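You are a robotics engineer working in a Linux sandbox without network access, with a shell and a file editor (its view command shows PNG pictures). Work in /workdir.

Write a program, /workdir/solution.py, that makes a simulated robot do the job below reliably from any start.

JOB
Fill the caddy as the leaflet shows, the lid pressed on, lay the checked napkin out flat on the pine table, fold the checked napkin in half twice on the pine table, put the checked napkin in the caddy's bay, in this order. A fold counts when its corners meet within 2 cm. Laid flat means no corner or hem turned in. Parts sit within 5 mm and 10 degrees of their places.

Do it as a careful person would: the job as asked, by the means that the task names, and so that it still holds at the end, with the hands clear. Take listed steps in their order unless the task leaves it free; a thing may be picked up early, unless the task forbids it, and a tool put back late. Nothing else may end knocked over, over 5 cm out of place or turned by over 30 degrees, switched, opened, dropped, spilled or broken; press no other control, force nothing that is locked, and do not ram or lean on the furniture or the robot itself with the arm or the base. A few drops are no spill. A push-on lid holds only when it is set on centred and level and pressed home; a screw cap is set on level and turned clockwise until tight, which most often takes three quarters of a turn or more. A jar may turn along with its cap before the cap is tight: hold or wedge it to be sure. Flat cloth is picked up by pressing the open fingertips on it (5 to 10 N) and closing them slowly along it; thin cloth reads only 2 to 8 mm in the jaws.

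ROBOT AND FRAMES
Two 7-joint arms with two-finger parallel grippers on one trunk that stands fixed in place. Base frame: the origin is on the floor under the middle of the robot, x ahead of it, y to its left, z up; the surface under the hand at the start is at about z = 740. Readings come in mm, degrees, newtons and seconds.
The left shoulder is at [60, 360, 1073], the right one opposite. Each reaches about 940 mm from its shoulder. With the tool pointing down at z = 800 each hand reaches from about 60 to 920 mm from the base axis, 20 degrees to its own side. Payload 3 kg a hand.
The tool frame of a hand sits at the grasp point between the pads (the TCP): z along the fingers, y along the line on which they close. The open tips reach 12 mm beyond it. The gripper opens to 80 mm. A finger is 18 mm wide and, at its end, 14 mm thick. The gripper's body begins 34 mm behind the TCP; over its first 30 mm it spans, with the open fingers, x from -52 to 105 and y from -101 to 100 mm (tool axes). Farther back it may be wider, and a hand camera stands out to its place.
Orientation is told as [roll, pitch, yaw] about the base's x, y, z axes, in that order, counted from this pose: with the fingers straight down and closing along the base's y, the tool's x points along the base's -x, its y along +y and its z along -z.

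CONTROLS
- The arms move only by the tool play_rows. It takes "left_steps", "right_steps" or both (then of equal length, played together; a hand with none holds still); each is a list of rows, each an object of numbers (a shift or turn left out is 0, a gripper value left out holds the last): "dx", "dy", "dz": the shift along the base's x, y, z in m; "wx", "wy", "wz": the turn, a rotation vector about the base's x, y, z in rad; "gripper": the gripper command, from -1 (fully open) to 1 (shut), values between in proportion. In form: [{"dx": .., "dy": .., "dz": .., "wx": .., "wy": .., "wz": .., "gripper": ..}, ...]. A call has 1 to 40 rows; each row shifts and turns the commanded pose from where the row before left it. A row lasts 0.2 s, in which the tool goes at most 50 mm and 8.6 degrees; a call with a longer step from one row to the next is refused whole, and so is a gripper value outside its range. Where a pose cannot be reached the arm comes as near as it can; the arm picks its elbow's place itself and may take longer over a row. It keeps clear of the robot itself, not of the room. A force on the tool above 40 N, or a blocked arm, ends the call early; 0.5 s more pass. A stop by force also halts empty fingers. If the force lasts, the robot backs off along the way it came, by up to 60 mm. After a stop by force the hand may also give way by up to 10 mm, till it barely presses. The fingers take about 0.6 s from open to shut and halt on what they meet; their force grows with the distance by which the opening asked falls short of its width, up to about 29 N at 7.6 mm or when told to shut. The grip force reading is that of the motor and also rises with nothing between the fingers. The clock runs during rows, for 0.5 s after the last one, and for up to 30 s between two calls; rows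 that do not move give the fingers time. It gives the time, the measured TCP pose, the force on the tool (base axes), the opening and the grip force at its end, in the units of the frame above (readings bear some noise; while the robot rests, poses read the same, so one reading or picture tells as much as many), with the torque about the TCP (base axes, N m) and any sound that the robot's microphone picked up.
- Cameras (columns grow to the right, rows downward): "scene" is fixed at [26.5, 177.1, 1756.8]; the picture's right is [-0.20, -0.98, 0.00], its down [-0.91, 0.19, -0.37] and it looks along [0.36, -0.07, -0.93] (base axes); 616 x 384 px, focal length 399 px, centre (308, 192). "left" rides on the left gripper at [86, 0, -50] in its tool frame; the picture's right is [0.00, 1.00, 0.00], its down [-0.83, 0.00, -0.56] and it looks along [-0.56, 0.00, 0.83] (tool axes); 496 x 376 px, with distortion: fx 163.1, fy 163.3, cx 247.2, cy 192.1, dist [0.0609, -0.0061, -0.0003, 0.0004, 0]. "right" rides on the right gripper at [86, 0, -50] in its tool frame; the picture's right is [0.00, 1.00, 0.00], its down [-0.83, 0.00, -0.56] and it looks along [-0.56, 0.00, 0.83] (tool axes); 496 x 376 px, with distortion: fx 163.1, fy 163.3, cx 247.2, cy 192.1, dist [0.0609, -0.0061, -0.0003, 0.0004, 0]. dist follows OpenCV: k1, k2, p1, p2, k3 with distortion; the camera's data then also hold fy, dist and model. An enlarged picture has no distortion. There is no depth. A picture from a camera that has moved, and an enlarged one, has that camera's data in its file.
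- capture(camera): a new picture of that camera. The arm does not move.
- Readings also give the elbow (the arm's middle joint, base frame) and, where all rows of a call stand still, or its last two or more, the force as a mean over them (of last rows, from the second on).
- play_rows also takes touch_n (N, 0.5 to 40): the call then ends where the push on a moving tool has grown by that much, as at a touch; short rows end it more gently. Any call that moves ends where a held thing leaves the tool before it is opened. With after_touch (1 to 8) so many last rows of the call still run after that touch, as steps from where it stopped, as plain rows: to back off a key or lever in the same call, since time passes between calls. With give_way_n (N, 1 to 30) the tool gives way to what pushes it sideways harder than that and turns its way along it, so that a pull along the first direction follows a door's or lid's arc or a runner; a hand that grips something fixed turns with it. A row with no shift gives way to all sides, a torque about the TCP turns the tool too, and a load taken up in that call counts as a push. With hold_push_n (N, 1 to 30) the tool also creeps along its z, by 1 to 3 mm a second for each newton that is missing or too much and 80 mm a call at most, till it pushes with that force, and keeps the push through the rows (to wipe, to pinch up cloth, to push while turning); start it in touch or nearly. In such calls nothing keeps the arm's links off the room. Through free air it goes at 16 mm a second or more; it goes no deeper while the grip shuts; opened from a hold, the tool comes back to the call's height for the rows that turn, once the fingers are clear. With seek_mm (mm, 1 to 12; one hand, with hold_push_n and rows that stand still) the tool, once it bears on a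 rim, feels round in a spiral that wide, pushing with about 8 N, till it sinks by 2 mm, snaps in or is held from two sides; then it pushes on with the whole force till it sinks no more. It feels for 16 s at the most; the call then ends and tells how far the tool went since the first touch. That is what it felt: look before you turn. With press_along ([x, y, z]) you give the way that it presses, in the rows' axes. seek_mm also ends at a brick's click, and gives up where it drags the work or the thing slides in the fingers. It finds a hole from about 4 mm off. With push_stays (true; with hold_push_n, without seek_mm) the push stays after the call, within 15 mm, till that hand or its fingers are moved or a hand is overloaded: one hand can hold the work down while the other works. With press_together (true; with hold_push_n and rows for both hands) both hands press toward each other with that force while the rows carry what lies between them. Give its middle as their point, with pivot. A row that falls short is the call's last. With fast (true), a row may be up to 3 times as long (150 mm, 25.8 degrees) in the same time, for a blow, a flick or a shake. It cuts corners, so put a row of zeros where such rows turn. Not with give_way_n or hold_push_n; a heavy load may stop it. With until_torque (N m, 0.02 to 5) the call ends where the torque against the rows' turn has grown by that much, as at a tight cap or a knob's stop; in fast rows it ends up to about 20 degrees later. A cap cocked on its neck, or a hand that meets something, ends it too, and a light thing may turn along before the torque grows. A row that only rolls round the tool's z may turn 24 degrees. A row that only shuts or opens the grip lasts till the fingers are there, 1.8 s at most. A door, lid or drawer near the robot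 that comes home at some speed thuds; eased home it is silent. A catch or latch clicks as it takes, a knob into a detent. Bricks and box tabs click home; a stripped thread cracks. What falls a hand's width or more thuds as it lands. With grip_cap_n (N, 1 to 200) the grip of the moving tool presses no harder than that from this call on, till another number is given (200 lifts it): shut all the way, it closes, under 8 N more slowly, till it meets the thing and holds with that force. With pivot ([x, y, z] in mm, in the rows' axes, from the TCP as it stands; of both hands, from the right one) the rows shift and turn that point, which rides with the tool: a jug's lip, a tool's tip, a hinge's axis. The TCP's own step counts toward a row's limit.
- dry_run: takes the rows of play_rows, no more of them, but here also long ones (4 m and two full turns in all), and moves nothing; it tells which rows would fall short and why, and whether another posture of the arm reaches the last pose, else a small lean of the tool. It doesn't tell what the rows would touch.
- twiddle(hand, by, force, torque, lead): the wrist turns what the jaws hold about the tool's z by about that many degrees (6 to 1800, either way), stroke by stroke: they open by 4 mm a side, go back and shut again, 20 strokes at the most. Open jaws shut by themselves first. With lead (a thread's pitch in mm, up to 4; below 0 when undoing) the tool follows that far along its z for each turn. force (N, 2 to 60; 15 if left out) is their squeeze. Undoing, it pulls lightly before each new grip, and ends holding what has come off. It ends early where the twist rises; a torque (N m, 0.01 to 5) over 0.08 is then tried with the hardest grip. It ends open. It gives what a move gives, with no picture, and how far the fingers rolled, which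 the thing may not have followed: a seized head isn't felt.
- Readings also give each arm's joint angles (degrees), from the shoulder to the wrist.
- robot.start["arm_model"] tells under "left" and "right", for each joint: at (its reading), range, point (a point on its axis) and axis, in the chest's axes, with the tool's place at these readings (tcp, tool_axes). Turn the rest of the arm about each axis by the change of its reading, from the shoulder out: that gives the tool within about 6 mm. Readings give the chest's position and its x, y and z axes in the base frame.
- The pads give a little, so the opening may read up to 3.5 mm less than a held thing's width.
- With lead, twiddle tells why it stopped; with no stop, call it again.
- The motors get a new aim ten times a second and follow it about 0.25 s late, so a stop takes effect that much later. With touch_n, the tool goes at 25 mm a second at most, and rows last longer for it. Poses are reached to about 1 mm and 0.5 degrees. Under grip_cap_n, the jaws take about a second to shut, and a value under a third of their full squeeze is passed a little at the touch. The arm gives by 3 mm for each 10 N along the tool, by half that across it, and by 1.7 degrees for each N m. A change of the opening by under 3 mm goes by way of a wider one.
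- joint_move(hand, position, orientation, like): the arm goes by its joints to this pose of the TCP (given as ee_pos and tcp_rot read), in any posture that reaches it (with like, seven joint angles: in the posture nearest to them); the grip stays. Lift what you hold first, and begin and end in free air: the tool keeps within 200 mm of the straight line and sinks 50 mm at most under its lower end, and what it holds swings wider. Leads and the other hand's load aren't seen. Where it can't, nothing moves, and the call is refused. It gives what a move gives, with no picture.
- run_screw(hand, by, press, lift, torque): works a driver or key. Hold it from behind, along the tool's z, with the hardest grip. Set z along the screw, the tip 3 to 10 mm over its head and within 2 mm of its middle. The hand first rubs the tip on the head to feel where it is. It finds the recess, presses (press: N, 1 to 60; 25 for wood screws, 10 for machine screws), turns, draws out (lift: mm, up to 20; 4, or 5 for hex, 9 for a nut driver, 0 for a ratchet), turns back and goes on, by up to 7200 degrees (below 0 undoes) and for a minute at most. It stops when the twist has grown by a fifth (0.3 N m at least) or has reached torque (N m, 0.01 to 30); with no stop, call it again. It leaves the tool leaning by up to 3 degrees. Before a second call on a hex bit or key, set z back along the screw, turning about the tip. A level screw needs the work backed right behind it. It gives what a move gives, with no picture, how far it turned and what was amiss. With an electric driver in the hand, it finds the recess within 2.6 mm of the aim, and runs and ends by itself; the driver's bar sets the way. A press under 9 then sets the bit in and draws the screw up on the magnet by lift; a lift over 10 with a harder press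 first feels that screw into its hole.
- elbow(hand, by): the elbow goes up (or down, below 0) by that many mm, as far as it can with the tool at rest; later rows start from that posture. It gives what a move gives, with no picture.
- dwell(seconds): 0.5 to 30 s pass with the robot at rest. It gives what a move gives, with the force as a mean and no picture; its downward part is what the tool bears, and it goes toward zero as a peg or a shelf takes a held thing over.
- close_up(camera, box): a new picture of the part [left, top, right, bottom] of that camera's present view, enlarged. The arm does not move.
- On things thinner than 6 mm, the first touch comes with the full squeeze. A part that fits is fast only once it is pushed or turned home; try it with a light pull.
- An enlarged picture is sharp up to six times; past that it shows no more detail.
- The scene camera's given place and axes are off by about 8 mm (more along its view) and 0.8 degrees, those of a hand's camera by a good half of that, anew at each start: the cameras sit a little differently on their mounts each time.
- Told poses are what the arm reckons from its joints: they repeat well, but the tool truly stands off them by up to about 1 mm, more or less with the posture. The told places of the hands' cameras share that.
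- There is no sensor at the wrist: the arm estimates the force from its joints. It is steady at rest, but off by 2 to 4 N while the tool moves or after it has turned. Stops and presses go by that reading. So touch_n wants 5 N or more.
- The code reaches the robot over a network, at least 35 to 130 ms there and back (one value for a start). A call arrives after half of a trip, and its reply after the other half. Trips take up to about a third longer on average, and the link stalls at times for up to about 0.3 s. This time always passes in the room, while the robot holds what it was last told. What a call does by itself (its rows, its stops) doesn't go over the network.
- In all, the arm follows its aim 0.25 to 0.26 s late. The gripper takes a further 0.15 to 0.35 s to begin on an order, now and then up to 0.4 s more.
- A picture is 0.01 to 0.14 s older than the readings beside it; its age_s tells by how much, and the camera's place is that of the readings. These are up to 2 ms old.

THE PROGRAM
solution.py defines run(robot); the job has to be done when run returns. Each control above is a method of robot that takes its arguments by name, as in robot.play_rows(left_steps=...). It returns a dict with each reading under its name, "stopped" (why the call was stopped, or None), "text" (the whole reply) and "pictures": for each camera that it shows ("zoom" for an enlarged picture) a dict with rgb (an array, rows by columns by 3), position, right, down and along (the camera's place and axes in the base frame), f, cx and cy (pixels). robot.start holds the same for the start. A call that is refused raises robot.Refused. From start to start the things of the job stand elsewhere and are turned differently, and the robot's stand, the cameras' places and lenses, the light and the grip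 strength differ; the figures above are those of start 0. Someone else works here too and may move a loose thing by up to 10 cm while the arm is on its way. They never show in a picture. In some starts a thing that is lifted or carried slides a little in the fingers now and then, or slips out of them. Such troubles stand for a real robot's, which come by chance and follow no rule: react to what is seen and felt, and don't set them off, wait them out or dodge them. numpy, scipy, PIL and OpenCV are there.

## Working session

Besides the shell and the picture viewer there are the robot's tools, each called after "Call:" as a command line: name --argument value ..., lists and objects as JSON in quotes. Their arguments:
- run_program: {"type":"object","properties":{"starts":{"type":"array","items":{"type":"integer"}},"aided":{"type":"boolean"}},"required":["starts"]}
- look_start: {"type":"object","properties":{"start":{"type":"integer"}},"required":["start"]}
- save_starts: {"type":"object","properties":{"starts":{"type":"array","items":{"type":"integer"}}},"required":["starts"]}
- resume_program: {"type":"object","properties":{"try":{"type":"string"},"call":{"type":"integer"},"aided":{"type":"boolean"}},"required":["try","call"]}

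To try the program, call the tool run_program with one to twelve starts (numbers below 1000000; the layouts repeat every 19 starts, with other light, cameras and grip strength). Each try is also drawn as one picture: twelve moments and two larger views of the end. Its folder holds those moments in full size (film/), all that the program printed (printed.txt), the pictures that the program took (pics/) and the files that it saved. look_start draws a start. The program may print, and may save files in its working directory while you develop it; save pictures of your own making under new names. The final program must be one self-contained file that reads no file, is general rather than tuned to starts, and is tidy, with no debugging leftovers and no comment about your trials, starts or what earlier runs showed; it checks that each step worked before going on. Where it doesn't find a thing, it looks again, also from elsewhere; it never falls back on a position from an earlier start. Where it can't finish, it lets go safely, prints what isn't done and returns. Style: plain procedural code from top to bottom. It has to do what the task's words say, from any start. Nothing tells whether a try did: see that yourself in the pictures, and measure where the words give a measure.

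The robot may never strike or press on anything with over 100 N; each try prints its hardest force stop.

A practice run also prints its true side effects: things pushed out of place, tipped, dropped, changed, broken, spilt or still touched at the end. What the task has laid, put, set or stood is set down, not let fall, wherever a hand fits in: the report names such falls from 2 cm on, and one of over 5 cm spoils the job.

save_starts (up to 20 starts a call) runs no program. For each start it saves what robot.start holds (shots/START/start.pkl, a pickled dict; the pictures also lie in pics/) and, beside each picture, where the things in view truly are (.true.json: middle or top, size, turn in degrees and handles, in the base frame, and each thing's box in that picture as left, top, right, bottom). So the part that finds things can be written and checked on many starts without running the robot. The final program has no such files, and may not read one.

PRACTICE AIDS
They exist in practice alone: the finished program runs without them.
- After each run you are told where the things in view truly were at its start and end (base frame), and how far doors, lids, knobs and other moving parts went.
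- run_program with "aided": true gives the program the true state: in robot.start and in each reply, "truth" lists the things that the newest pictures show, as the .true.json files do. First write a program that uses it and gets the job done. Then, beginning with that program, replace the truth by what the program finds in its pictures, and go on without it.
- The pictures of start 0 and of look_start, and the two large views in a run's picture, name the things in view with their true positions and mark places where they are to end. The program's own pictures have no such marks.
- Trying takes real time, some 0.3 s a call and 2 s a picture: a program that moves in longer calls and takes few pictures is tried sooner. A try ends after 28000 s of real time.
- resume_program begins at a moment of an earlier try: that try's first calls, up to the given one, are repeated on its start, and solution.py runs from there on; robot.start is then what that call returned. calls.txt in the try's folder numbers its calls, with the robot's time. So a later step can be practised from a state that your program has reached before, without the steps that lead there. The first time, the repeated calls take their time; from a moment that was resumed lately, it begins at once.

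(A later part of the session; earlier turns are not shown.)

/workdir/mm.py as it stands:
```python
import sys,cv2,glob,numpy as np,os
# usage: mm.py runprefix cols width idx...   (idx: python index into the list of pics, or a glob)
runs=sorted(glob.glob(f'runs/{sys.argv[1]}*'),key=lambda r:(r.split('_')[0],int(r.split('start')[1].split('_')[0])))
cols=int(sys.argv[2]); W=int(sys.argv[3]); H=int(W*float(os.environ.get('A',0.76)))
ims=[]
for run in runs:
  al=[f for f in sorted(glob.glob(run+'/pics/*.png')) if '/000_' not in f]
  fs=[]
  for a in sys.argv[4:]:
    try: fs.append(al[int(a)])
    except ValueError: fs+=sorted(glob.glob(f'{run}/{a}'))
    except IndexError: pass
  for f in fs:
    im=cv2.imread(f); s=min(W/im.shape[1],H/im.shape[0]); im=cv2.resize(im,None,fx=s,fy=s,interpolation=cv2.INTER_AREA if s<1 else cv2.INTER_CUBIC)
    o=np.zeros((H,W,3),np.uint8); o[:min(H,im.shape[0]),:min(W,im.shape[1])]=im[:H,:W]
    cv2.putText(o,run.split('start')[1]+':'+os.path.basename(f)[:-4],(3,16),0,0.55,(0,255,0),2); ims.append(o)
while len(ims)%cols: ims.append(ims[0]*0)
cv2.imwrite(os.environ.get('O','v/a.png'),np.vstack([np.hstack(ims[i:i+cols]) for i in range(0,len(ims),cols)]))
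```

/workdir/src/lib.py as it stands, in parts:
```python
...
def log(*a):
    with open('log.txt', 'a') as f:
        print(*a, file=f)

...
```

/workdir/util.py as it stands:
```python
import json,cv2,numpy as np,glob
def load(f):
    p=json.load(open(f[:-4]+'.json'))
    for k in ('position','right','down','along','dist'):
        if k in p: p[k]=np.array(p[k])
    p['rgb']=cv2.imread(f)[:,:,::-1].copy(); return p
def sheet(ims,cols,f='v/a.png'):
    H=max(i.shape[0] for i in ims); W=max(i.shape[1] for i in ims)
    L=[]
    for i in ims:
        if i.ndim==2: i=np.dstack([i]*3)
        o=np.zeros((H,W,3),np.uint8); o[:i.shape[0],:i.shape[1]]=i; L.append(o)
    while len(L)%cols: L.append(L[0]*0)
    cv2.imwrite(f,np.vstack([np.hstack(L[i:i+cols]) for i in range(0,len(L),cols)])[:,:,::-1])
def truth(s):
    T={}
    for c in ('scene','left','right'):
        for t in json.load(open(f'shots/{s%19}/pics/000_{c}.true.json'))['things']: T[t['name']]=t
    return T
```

View /workdir/v/a.png

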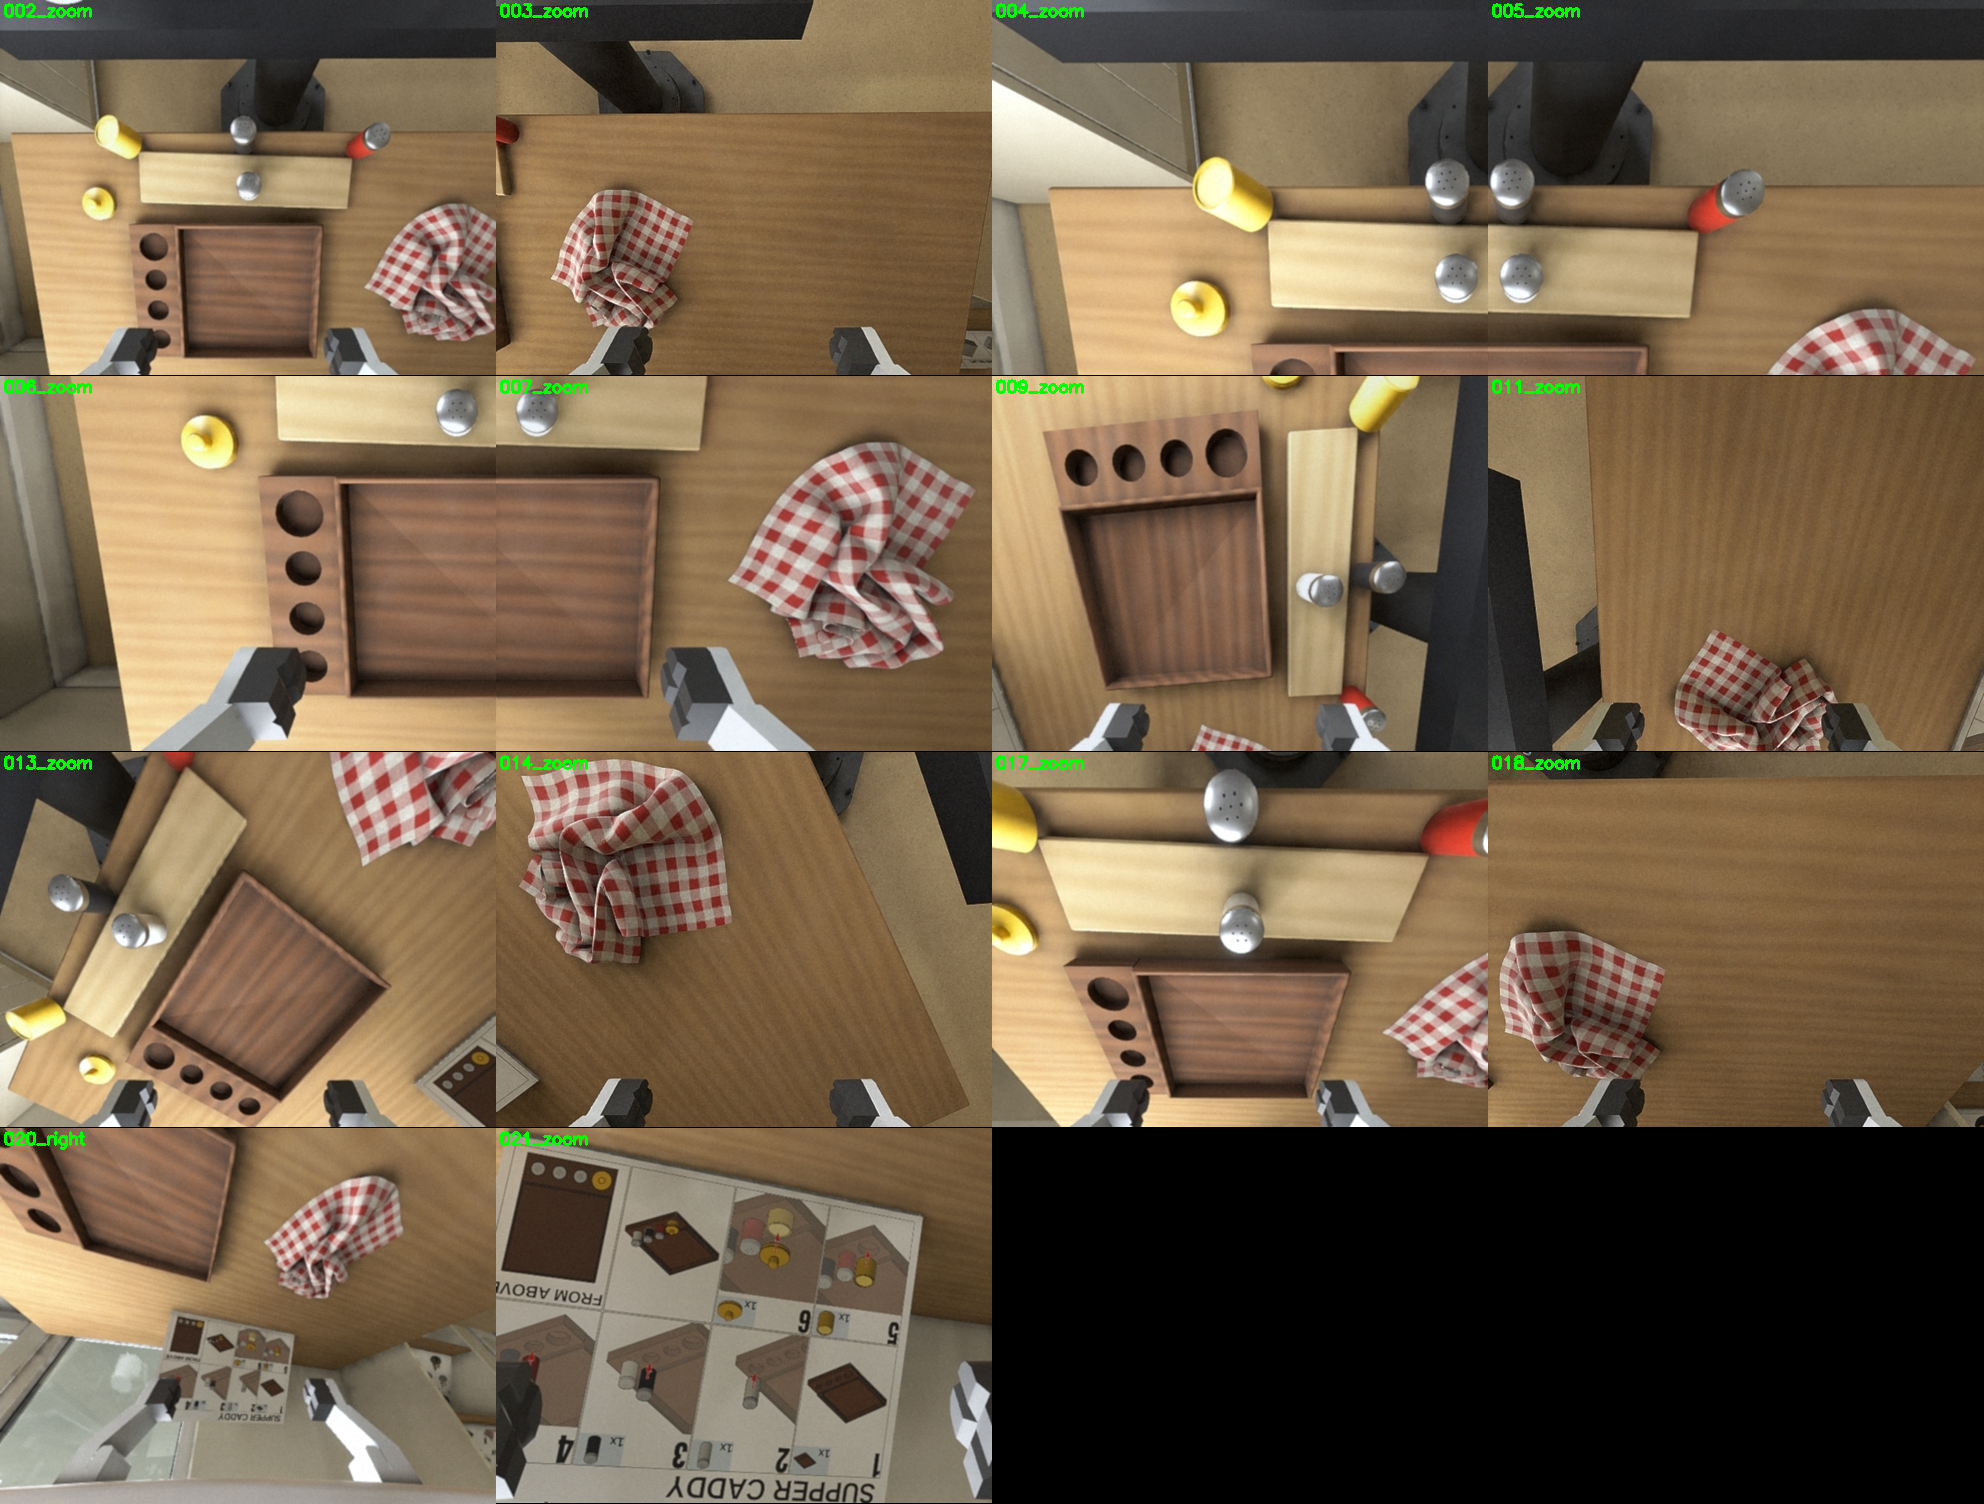

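View /workdir/v/b.png

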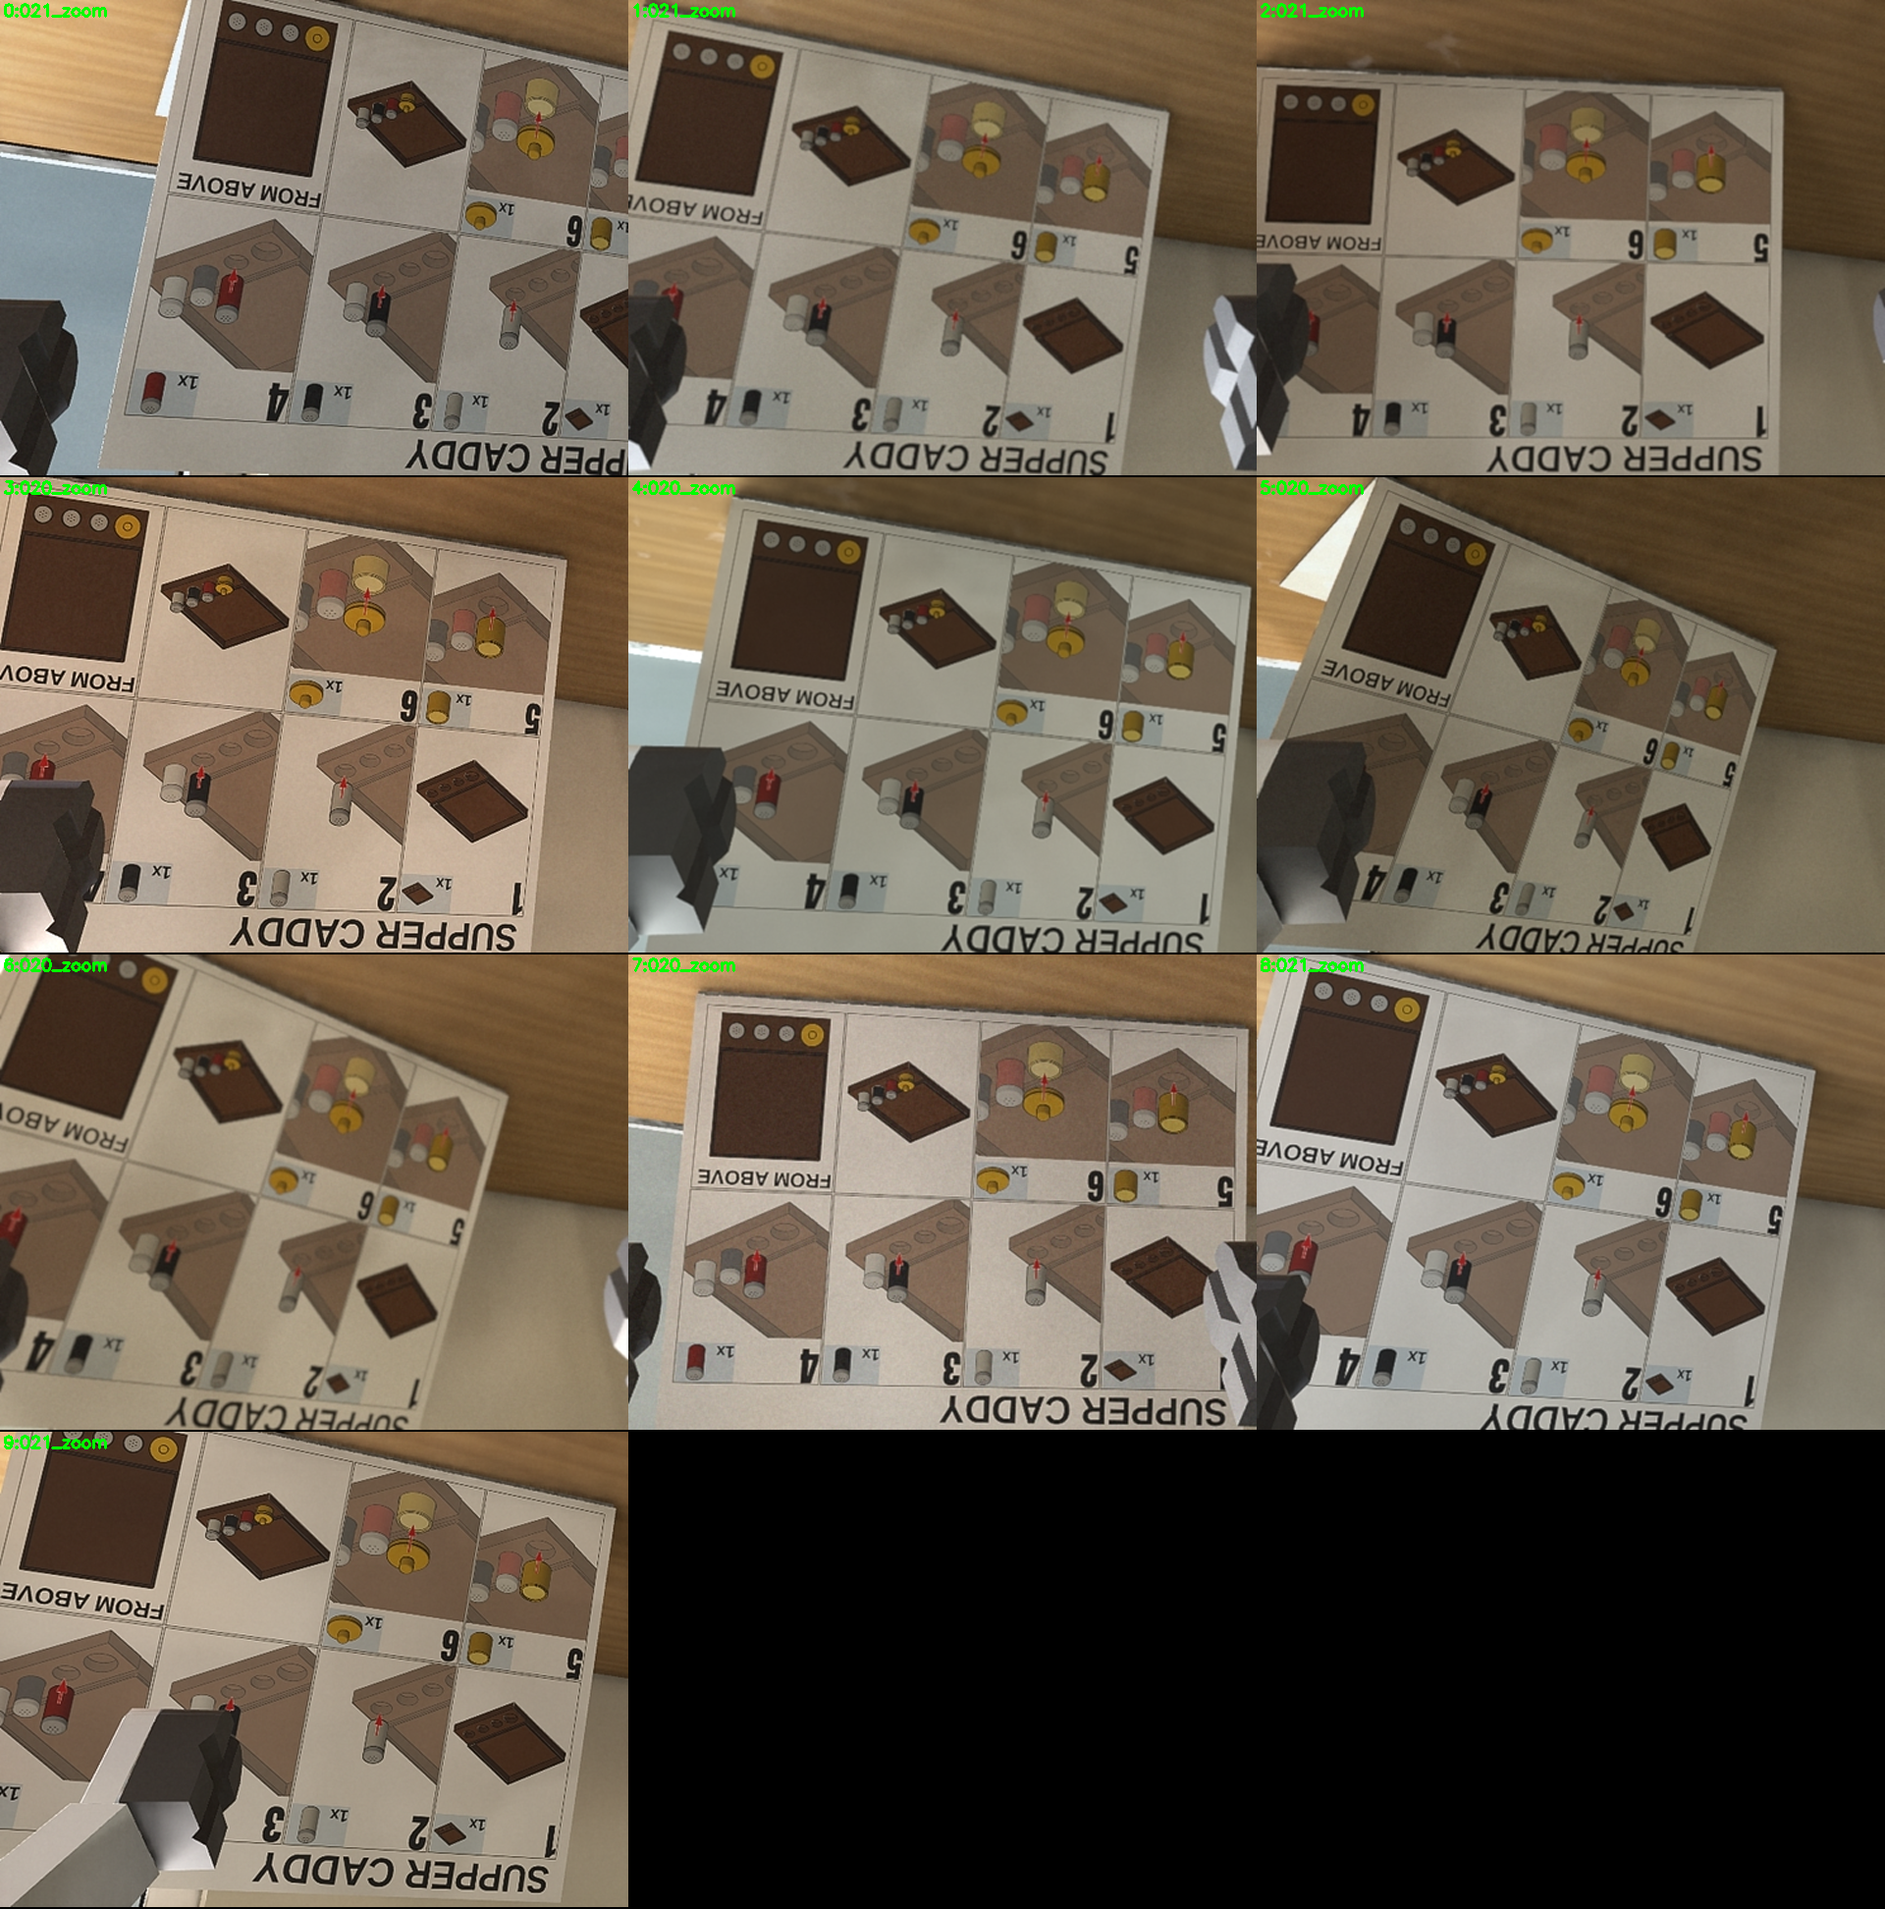

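```bash
cd /workdir && python3 mm.py 009 4 496 0; cat runs/009_start1/pics/002_zoom.json | head -c 900; ls runs/009_start1
```

```text
{"position": [419.3, -109.0, 1101.0], "right": [0.0023, 1.0, -0.002], "down": [0.9864, -0.002, 0.1648], "along": [0.1648, -0.0024, -0.9864], "f": 225.7, "cx": 247.2, "cy": 248.9, "age_s": 0.035}calls.txt
film
film.png
log.txt
pics
printed.txt
solution.py
```

View /workdir/v/a.png

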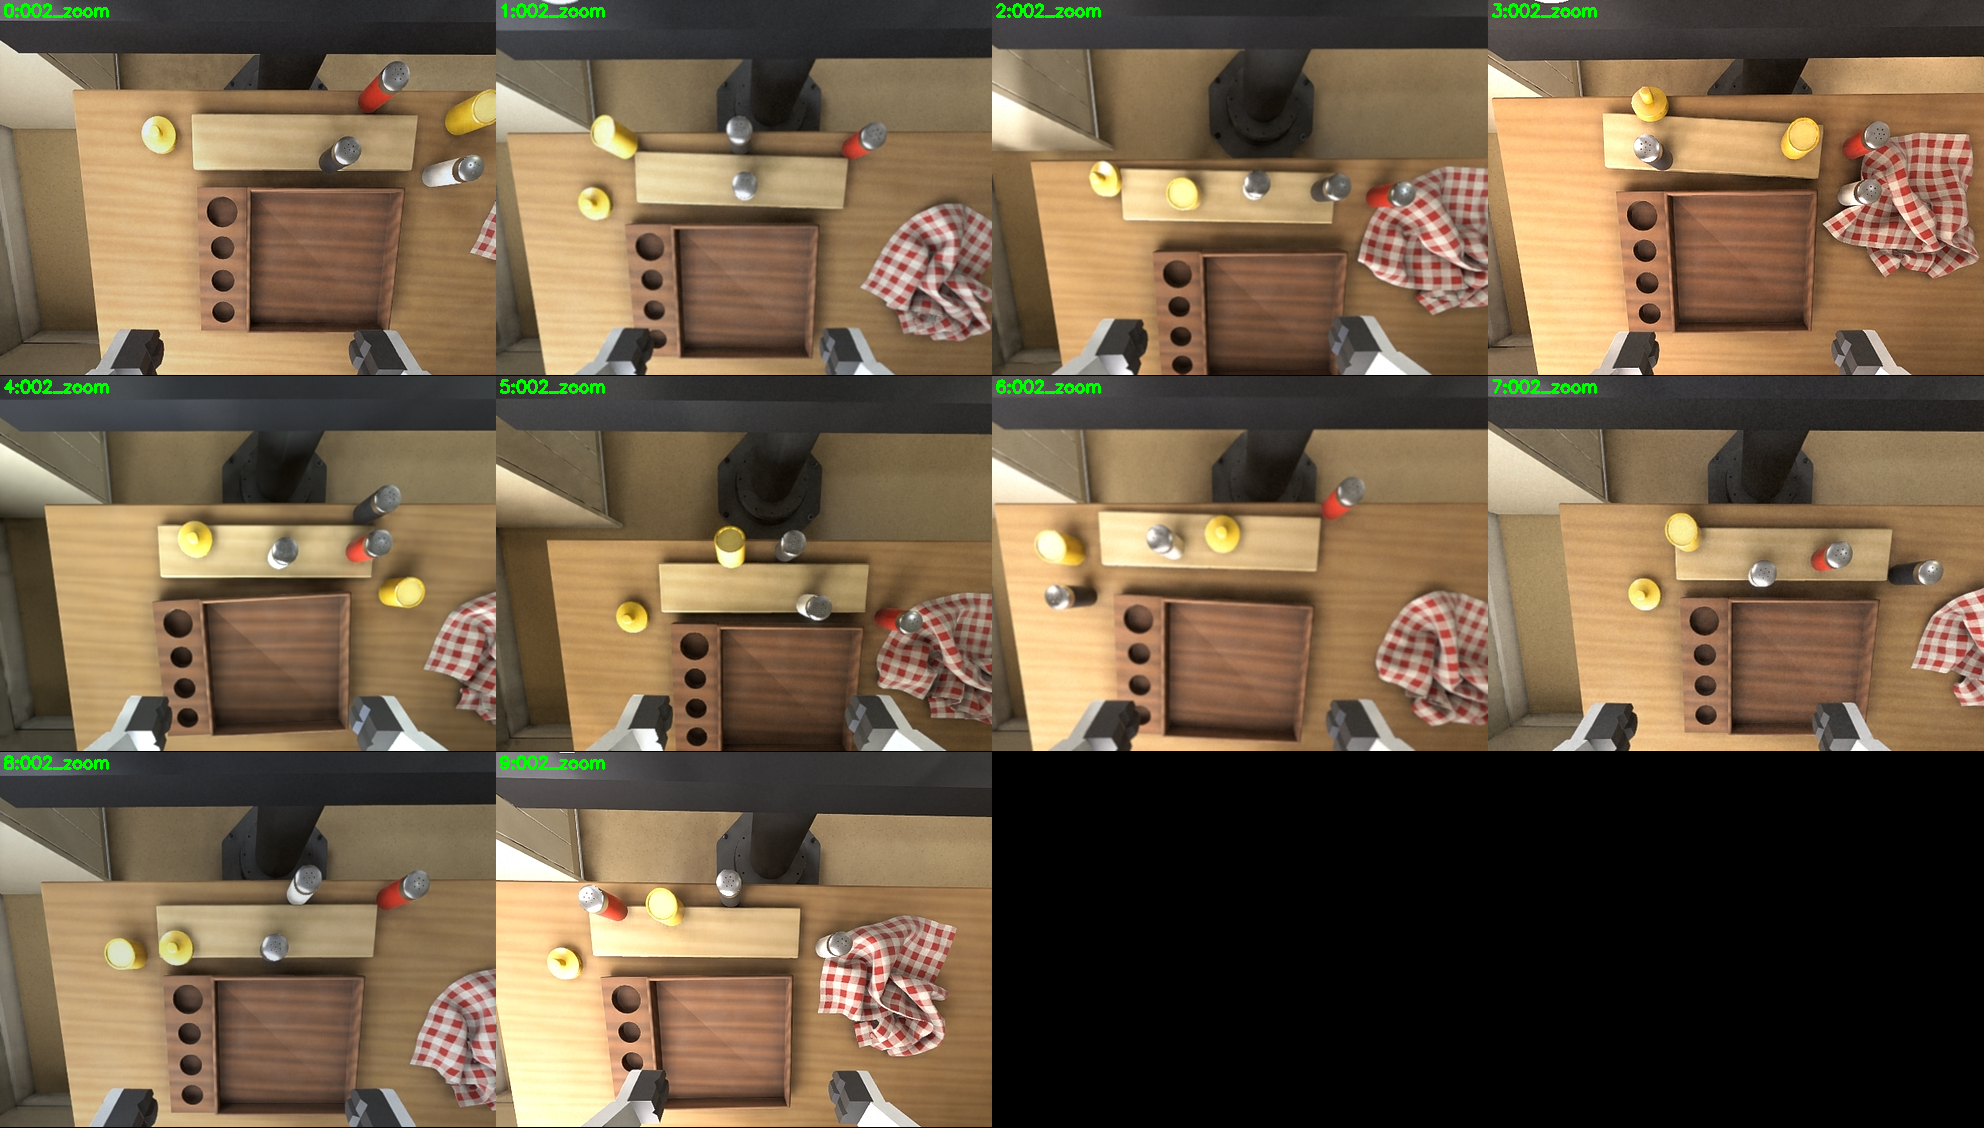

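```bash
cd /workdir && mkdir -p f && cat > f/10_base.py <<'EOF'
"""Fill the supper caddy, then spread the checked napkin, fold it twice and lay it in the caddy's bay."""
import cv2
import numpy as np
from scipy.optimize import least_squares
from scipy.spatial.transform import Rotation

# Lengths are in mm and angles in degrees, in the base frame.
TABLE = 740.0
UP = np.array([0.0, 0.0, 1.0])
FINGERS_DOWN = np.diag([-1.0, 1.0, -1.0])
CAMERA_ON_TOOL = np.array([86.0, 0.0, -50.0])
SHOULDER = {'left': np.array([60.0, 360.0]), 'right': np.array([60.0, -360.0])}
HANDS = ('left', 'right')

# What the program has learnt so far: the last reading, the cameras' mounts, the caddy's place and so on.
state = {}


# ---------------------------------------------------------------- geometry

def unit(v):
    return np.asarray(v, float) / np.linalg.norm(v)


def heading(v):
    return float(np.degrees(np.arctan2(v[1], v[0])))


def toward(angle):
    return np.array([np.cos(np.radians(angle)), np.sin(np.radians(angle))])


def wrap(angle, period=360.0):
    return (angle + period / 2) % period - period / 2


def at_height(points, z):
    points = np.asarray(points, float)[..., :2]
    return np.concatenate([points, np.broadcast_to(z, points.shape[:-1])[..., None]], -1)


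def turn(axis, angle):
    return Rotation.from_rotvec(unit(axis) * np.radians(angle)).as_matrix()


def tool(yaw=0.0, pitch=0.0, roll=0.0):
    return Rotation.from_euler('xyz', [roll, pitch, yaw], degrees=True).as_matrix() @ FINGERS_DOWN


EOF
cat > f/30_cam.py <<'EOF'
# ---------------------------------------------------------------- pictures

def as_view(picture, hand):
    """A picture as logarithms of its colours, with the camera's told place."""
    colour = np.log(cv2.GaussianBlur(picture['rgb'].astype(np.float32), (0, 0), 0.7) + 8)
    return {'hand': hand, 'colour': colour, 'focus': picture['f'], 'centre': np.array([picture['cx'], picture['cy']]),
            'told': (np.array(picture['position'], float),
                     np.array([picture['right'], picture['down'], picture['along']], float)),
            'rgb': picture['rgb'],  #D
            }


def camera_pose(view, mount=None):
    """The camera's place and axes, corrected by how it sits on its mount (a shift and a turn)."""
    mount = state['mount'][view['hand']] if mount is None else mount
    place, axes = view['told']
    return place + mount[:3] @ axes, Rotation.from_rotvec(mount[3:], degrees=True).as_matrix() @ axes


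def project(view, points):
    place, axes = camera_pose(view)
    local = (np.asarray(points, float) - place) @ axes.T
    return view['centre'] + view['focus'] * local[..., :2] / np.maximum(local[..., 2:], 1.0)


def rays(view, pixels, mount=None):
    place, axes = camera_pose(view, mount)
    return place, at_height((pixels - view['centre']) / view['focus'], 1.0) @ axes


def on_plane(view, pixels, z, mount=None):
    place, way = rays(view, pixels, mount)
    return place + way * ((z - place[2]) / way[..., 2])[..., None]


def sample(view, pixels, image=None):
    """The picture's values at these pixels, and which of the pixels lie inside it."""
    image = view['colour'] if image is None else image
    grid = (pixels - 0.5).astype(np.float32).reshape(pixels.shape[0], -1, 2)
    values = cv2.remap(image, grid, None, cv2.INTER_LINEAR, borderMode=cv2.BORDER_REPLICATE)
    inside = (pixels > 1).all(-1) & (pixels[..., 0] < image.shape[1] - 1) & (pixels[..., 1] < image.shape[0] - 1)
    return values.reshape(pixels.shape[:-1] + image.shape[2:]), inside


def floor_grid(low, high, cell):
    """Points of a map whose rows run along x and whose columns run along y."""
    return np.stack(np.meshgrid(np.arange(low[0], high[0], cell), np.arange(low[1], high[1], cell), indexing='ij'), -1)


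def tints(colour):
    """How much redder than green, and how much greener than blue."""
    return colour[..., 0] - colour[..., 1], colour[..., 1] - colour[..., 2]


def find_edges(view, points, normals, reach, weights=(1.0, 0.0, 0.0)):
    """Pixels of the clearest colour step within reach of each point, along its normal, and the steps' heights."""
    offsets = np.arange(-reach - 1.5, reach + 1.6, 0.25)
    pixels = project(view, points[:, None] + normals[:, None] * offsets[:, None])
    colour, inside = sample(view, pixels)
    channels = np.stack([np.exp(colour).mean(-1) / np.exp(colour).mean((1, 2))[:, None], *tints(colour)], -1)
    step = np.linalg.norm((channels[:, 8:] - channels[:, :-8]) * weights, axis=-1)
    best = np.argmax(step * (1 - 0.5 * (offsets[4:-4] / (reach + 1)) ** 2), 1)
    index = np.arange(len(points))
    sound = inside.all(1) & (best > 0) & (best < step.shape[1] - 1)
    return pixels[index, best + 4], step[index, best] * sound


EOF
cat > f/40_caddy_vis.py <<'EOF'
# ---------------------------------------------------------------- finding the caddy

# In the caddy's own axes: the first runs from the wells to the bay, the second along the row of wells.
CADDY_HALF = np.array([147.0, 111.0])
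CADDY_TOP = TABLE + 30
BAY = np.array([36.0, 0.0])
WELLS = {'salt': (-111.0, -75.0, 18.0), 'pepper': (-111.0, -27.0, 18.0), 'chili': (-111.0, 21.0, 18.0),
         'pot': (-111.0, 76.0, 23.0)}


def from_caddy(points, caddy):
    along, across = toward(caddy[2]), toward(caddy[2] + 90)
    points = np.asarray(points, float)
    return caddy[:2] + points[..., :1] * along + points[..., 1:2] * across


def to_caddy(points, caddy):
    return (np.asarray(points, float)[..., :2] - caddy[:2]) @ np.array([toward(caddy[2]), toward(caddy[2] + 90)]).T


def caddy_outline(wells):
    """Points on the caddy's top edge and on the rims of these wells, with their normals."""
    points, normals = [], []
    for axis in (0, 1):
        for side in (-1, 1):
            for t in np.arange(8 - CADDY_HALF[1 - axis], CADDY_HALF[1 - axis] - 7, 8):
                points.append(np.roll([side * CADDY_HALF[axis], t], axis))
                normals.append(np.roll([side, 0.0], axis))
    for name in wells:
        for angle in range(0, 360, 12):
            points.append(WELLS[name][:2] + WELLS[name][2] * toward(angle))
            normals.append(toward(angle))
    return np.array(points), np.array(normals)


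def spot_caddy(view):
    """The caddy's rough place (x, y, turn) by its red-brown wood and dark wells, and how well they match."""
    cell, half = 4.0, 190.0
    place = camera_pose(view)[0]
    grid = floor_grid((100, place[1] - 600), (1050, place[1] + 600), cell)
    colour, inside = sample(view, project(view, at_height(grid, CADDY_TOP)))
    red, yellow = tints(colour)
    brown = red - yellow - np.median((red - yellow)[inside])
    brown = np.where(inside, np.clip(brown / 0.1 - 1.5, -1, 1) * (brown < 0.7), 0).astype(np.float32)
    light = colour[..., 0]
    dark = np.where(inside, np.clip((cv2.blur(light, (15, 15)) - light) / 0.25, -1, 1), 0).astype(np.float32)
    patch = floor_grid((-half, -half), (half + 1, half + 1), cell)
    best = (-1.0, None)
    for angle in range(0, 360, 3):
        local = to_caddy(patch, np.array([0.0, 0.0, angle]))
        outside = (np.abs(local) - CADDY_HALF).max(-1)
        rim = np.min([np.linalg.norm(local - well[:2], axis=-1) - well[2] for well in WELLS.values()], 0)
        score = 0
        for image, inner, outer in ((brown, outside < 0, (outside > 0) & (outside < 14)),
                                    (dark, rim < 0, (rim > 0) & (rim < 8))):
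            template = (inner / inner.sum() - outer / outer.sum()).astype(np.float32)
            score = score + cv2.filter2D(image, -1, template, borderType=cv2.BORDER_CONSTANT) / 4
        cell_at = np.unravel_index(np.argmax(score), score.shape)
        if score[cell_at] > best[0]:
            best = (score[cell_at], np.append(grid[cell_at], angle))
    return best[1], best[0]


def fit_caddy(views, caddy, wells=tuple(WELLS), calibrate=False, reaches=(7, 4, 2.5, 2)):
    """Refine the caddy's place on its edges. With calibrate, the cameras' mounts are fitted along with it.

    Also gives the least share of the outline in any view that lies on an edge."""
    points, normals = caddy_outline(wells)
    hands = sorted({view['hand'] for view in views}) if calibrate else []

    def misfits(x, found):
        mounts = dict(state['mount'], **dict(zip(hands, x[3:].reshape(-1, 6))))
        return [((to_caddy(on_plane(view, pixels, CADDY_TOP, mounts[view['hand']]), x[:3]) - points) * normals).sum(1)[ok]
                for view, (pixels, ok) in zip(views, found)]

    def cost(x, found):
        return np.concatenate(misfits(x, found) + [(x[3:].reshape(-1, 6) / [4, 4, 4, 0.4, 0.4, 0.4]).ravel()])

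    x = np.concatenate([caddy] + [state['mount'][hand] for hand in hands])
    for reach in reaches:
        found = []
        for view in views:
            pixels, step = find_edges(view, at_height(from_caddy(points, x[:3]), CADDY_TOP),
                                      at_height(from_caddy(normals, x[:3]) - x[:2], 0.0), reach, (1.0, 1.5, 1.5))
            found.append((pixels, step > 0.08))
        if min(ok.sum() for _, ok in found) < 20:
            return x[:3], 0.0
        x = least_squares(cost, x, args=(found,), loss='cauchy', f_scale=reach / 4, max_nfev=12).x
        state['mount'].update(zip(hands, x[3:].reshape(-1, 6)))
    state['dbg'] = (misfits(x, found), found)  #D
    return x[:3], min(np.mean(np.abs(misfit) < 1.0) for misfit in misfits(x, found))


EOF
cat > dev.py <<'EOF'
import glob,json,os,sys,time,pickle
import numpy as np,cv2
from util import load,sheet,truth
np.set_printoptions(precision=2,suppress=True,linewidth=200)
def use(*names):
    g=sys._getframe(1).f_globals
    for f in sorted(glob.glob('/workdir/f/*.py')):
        if not names or any(os.path.basename(f).startswith(n) for n in names): exec(compile(open(f).read(),f,'exec'),g)
def zooms(run): return sorted(glob.glob(run+'/pics/*zoom.png'))
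def runs(p): return sorted(glob.glob(f'runs/{p}*'),key=lambda r:(r.split('_')[0],int(r.split('start')[1].split('_')[0])))
def num(run): return int(run.split('start')[1].split('_')[0])
EOF
cat > t1.py <<'EOF'
from dev import *
use('10','30','40')
ims=[]
for run in runs('009')[:4]:
    Z=zooms(run); T=truth(num(run))
    state['mount']={h:np.zeros(6) for h in HANDS}
    v=as_view(load(Z[0]),'right')
    t=time.time(); c,s=spot_caddy(v); print(num(run),c,s,T['supper caddy']['centre'],T['supper caddy']['yaw'],time.time()-t)
    g=floor_grid((-160,-125),(-40,125),0.4)
    c=np.array(T['supper caddy']['centre'][:2]+[T['supper caddy']['yaw']+180.])
    v=as_view(load(Z[6]),'right')
    im=sample(v,project(v,at_height(from_caddy(g,c),770)),v['rgb'])[0].copy()
    P,N=caddy_outline(WELLS)
    for p in P: cv2.circle(im,tuple(((p-g[0,0])/0.4)[::-1].astype(int).tolist()),1,(0,255,0),-1)
    ims.append(im)
sheet(ims,2)
EOF
python3 t1.py
```

```text
0 [500.  -35.3  90. ] 0.6537968 [495.0, -41.0, 755.0] -90.0 0.6827678680419922
1 [ 548. -137.   90.] 0.54624695 [545.0, -141.0, 755.0] -90.0 0.7316989898681641
2 [592.  -89.1  90. ] 0.50726163 [595.0, -91.0, 755.0] -90.0 0.7136831283569336
3 [ 504.  -130.1   90. ] 0.62408495 [495.0, -141.0, 755.0] -90.0 0.7477986812591553
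```

View /workdir/v/a.png

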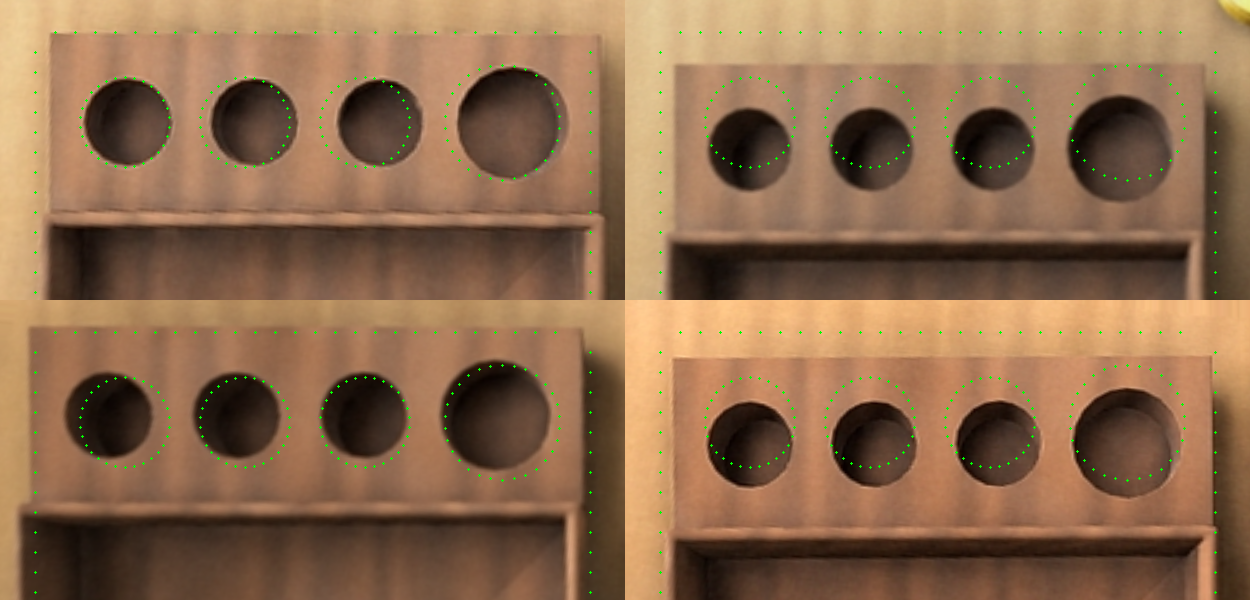

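```bash
cd /workdir && cat > t2.py <<'EOF'
from dev import *
use('10','30','40')
WELLS.update({'salt': (-111.0, -76.0, 17.0), 'pepper': (-111.0, -26.0, 17.0), 'chili': (-111.0, 24.0, 17.0),'pot': (-111.0, 77.0, 22.0)})
def model(g):
    P=[];N=[];Z=[]
    zb,hw,ub=g[12:15]; hw2,ue=g[15:17]
    for t in np.arange(-100,101,8): P+=[(ub,t),(ue,t)]; N+=[(-1,0),(1,0)]; Z+=[zb,770]
    for s in(-1,1):
        for t in np.arange(-140,-80,8): P+=[(t,s*hw)]; N+=[(0,s)]; Z+=[zb]
        for t in np.arange(-65,140,8): P+=[(t,s*hw2)]; N+=[(0,s)]; Z+=[770]
    for w in g[:12].reshape(4,3):
        for a in range(0,360,12): P+=[w[:2]+w[2]*toward(a)]; N+=[toward(a)]; Z+=[zb]
    return np.array(P,float),np.array(N,float),np.array(Z,float)
g0=np.r_[np.ravel(list(WELLS.values())),770,111,-147,111,147]
G=[]
for run in runs('009'):
    Z=zooms(run); T=truth(num(run))
    state['mount']={h:np.zeros(6) for h in HANDS}
    V=[as_view(load(Z[i]),'right') for i in (0,6,8,10,4,5)]
    ct=np.array(T['supper caddy']['centre'][:2]+[T['supper caddy']['yaw']+180.])
    P,N,Zs=model(g0)
    found=[]
    for v in V[:4]:
        c,s=spot_caddy(v); px=project(v,at_height(from_caddy(P,c),770)); found.append((px,np.full(len(P),np.linalg.norm(c[:2]-ct[:2])<30)))
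    def mis(x,found):
        P,N,Zs=model(x[9:])
        return [((to_caddy(on_plane(v,px,Zs,x[3:9]),x[:3])-P)*N).sum(1)[ok] for v,(px,ok) in zip(V,found)]
    def cost(x,found,w): return np.r_[np.concatenate(mis(x,found)),x[3:9]/[4,4,4,.4,.4,.4],(x[9:]-g0)*w]
    x=np.r_[ct,np.zeros(6),g0]
    x=least_squares(cost,x,args=(found,100)).x
    for reach in (7,4,2.5,2):
        state['mount']['right']=x[3:9]; P,N,Zs=model(x[9:]); found=[]
        for v in V:
            px,st=find_edges(v,at_height(from_caddy(P,x[:3]),Zs),at_height(from_caddy(N,x[:3])-x[:2],0.),reach,(1,1.5,1.5)); found.append((px,st>0.08))
        x=least_squares(cost,x,args=(found,0.3),loss='cauchy',f_scale=reach/4,max_nfev=15).x
    print(num(run),x[:3]-ct,x[3:9],np.array([np.median(np.abs(m)) for m in mis(x,found)])); G.append(x[9:])
G=np.array(G); print(G.mean(0)); print(G.std(0))
EOF
python3 t2.py
```

```text
0 [-0.08 -0.64  0.37] [-4.14 -2.42  5.08  0.24  0.09  0.46] [0.24 0.24 0.22 0.25 0.2  0.23]
1 [-0.99  0.34 -0.11] [ 3.31 -4.96 -5.04  0.15  0.15 -0.25] [0.23 0.22 0.24 0.22 0.22 0.26]
2 [0.49 1.22 0.25] [-1.26  2.52  3.73  0.29 -0.8  -0.21] [0.25 0.22 0.23 0.25 0.22 0.24]
3 [0.86 1.35 0.34] [-4.78 -4.52 -0.41  0.13 -0.13 -0.19] [0.24 0.23 0.23 0.24 0.21 0.25]
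4 [-0.54  0.45 -0.07] [-6.35  1.48  0.96 -0.29  0.   -0.01] [0.23 0.17 0.23 0.24 0.22 0.26]
5 [-1.31  0.03 -0.42] [-7.81  1.01 -0.92 -0.18 -0.15 -0.07] [0.25 0.21 0.21 0.26 0.22 0.22]
6 [0.58 0.89 0.09] [ 0.93  1.45  7.85 -0.25 -0.5   0.13] [0.23 0.24 0.23 0.24 0.22 0.27]
7 [ 1.41 -0.59 -0.19] [ 4.62 -3.04  0.61  0.4  -0.1  -0.12] [0.23 0.24 0.21 0.23 0.22 0.22]
8 [-1.22  0.79  0.21] [-1.41 -3.66  7.64 -0.04  0.32  0.14] [0.23 0.22 0.23 0.25 0.2  0.24]
9 [-0.57 -1.12  0.6 ] [ -3.92  -1.89 -10.53   0.18  -0.39   0.42] [0.24 0.17 0.27 0.24 0.21 0.25]
[-111.09  -79.21   17.14 -111.    -28.21   17.16 -110.9    22.72   17.16 -110.81   75.63   22.11  762.41  110.61 -146.64  107.99  146.49]
[0.18 0.37 0.21 0.1  0.19 0.19 0.07 0.16 0.2  0.08 0.23 0.18 0.46 0.3  0.16 0.31 4.25]
```

```bash
cd /workdir && cat >> t2.py <<'EOF'
ims=[]
for v,(px,ok) in zip(V,found):
    im=cv2.resize(v['rgb'],None,fx=3,fy=3,interpolation=cv2.INTER_CUBIC); P,N,Zs=model(x[9:]); q=project(v,at_height(from_caddy(P,x[:3]),Zs))
    for a,b in zip(q,px): cv2.circle(im,(int(a[0]*3),int(a[1]*3)),1,(0,255,0),-1); cv2.circle(im,(int(b[0]*3),int(b[1]*3)),1,(0,0,255),-1)
    lo=np.maximum(q.min(0)*3-20,0).astype(int); hi=(q.max(0)*3+20).astype(int); ims.append(im[lo[1]:hi[1],lo[0]:hi[0]][:800,:900])
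sheet(ims[1:5],2)
EOF
sed -i "s/for run in runs('009'):/for run in runs('009')[7:8]:/" t2.py; python3 t2.py
```

```text
7 [ 1.41 -0.59 -0.19] [ 4.62 -3.04  0.61  0.4  -0.1  -0.12] [0.23 0.24 0.21 0.23 0.22 0.22]
[-110.97  -79.13   17.28 -110.94  -28.07   17.3  -110.79   22.97   17.3  -110.72   75.99   22.26  762.18  111.1  -146.73  108.26  145.11]
[0. 0. 0. 0. 0. 0. 0. 0. 0. 0. 0. 0. 0. 0. 0. 0. 0.]
```

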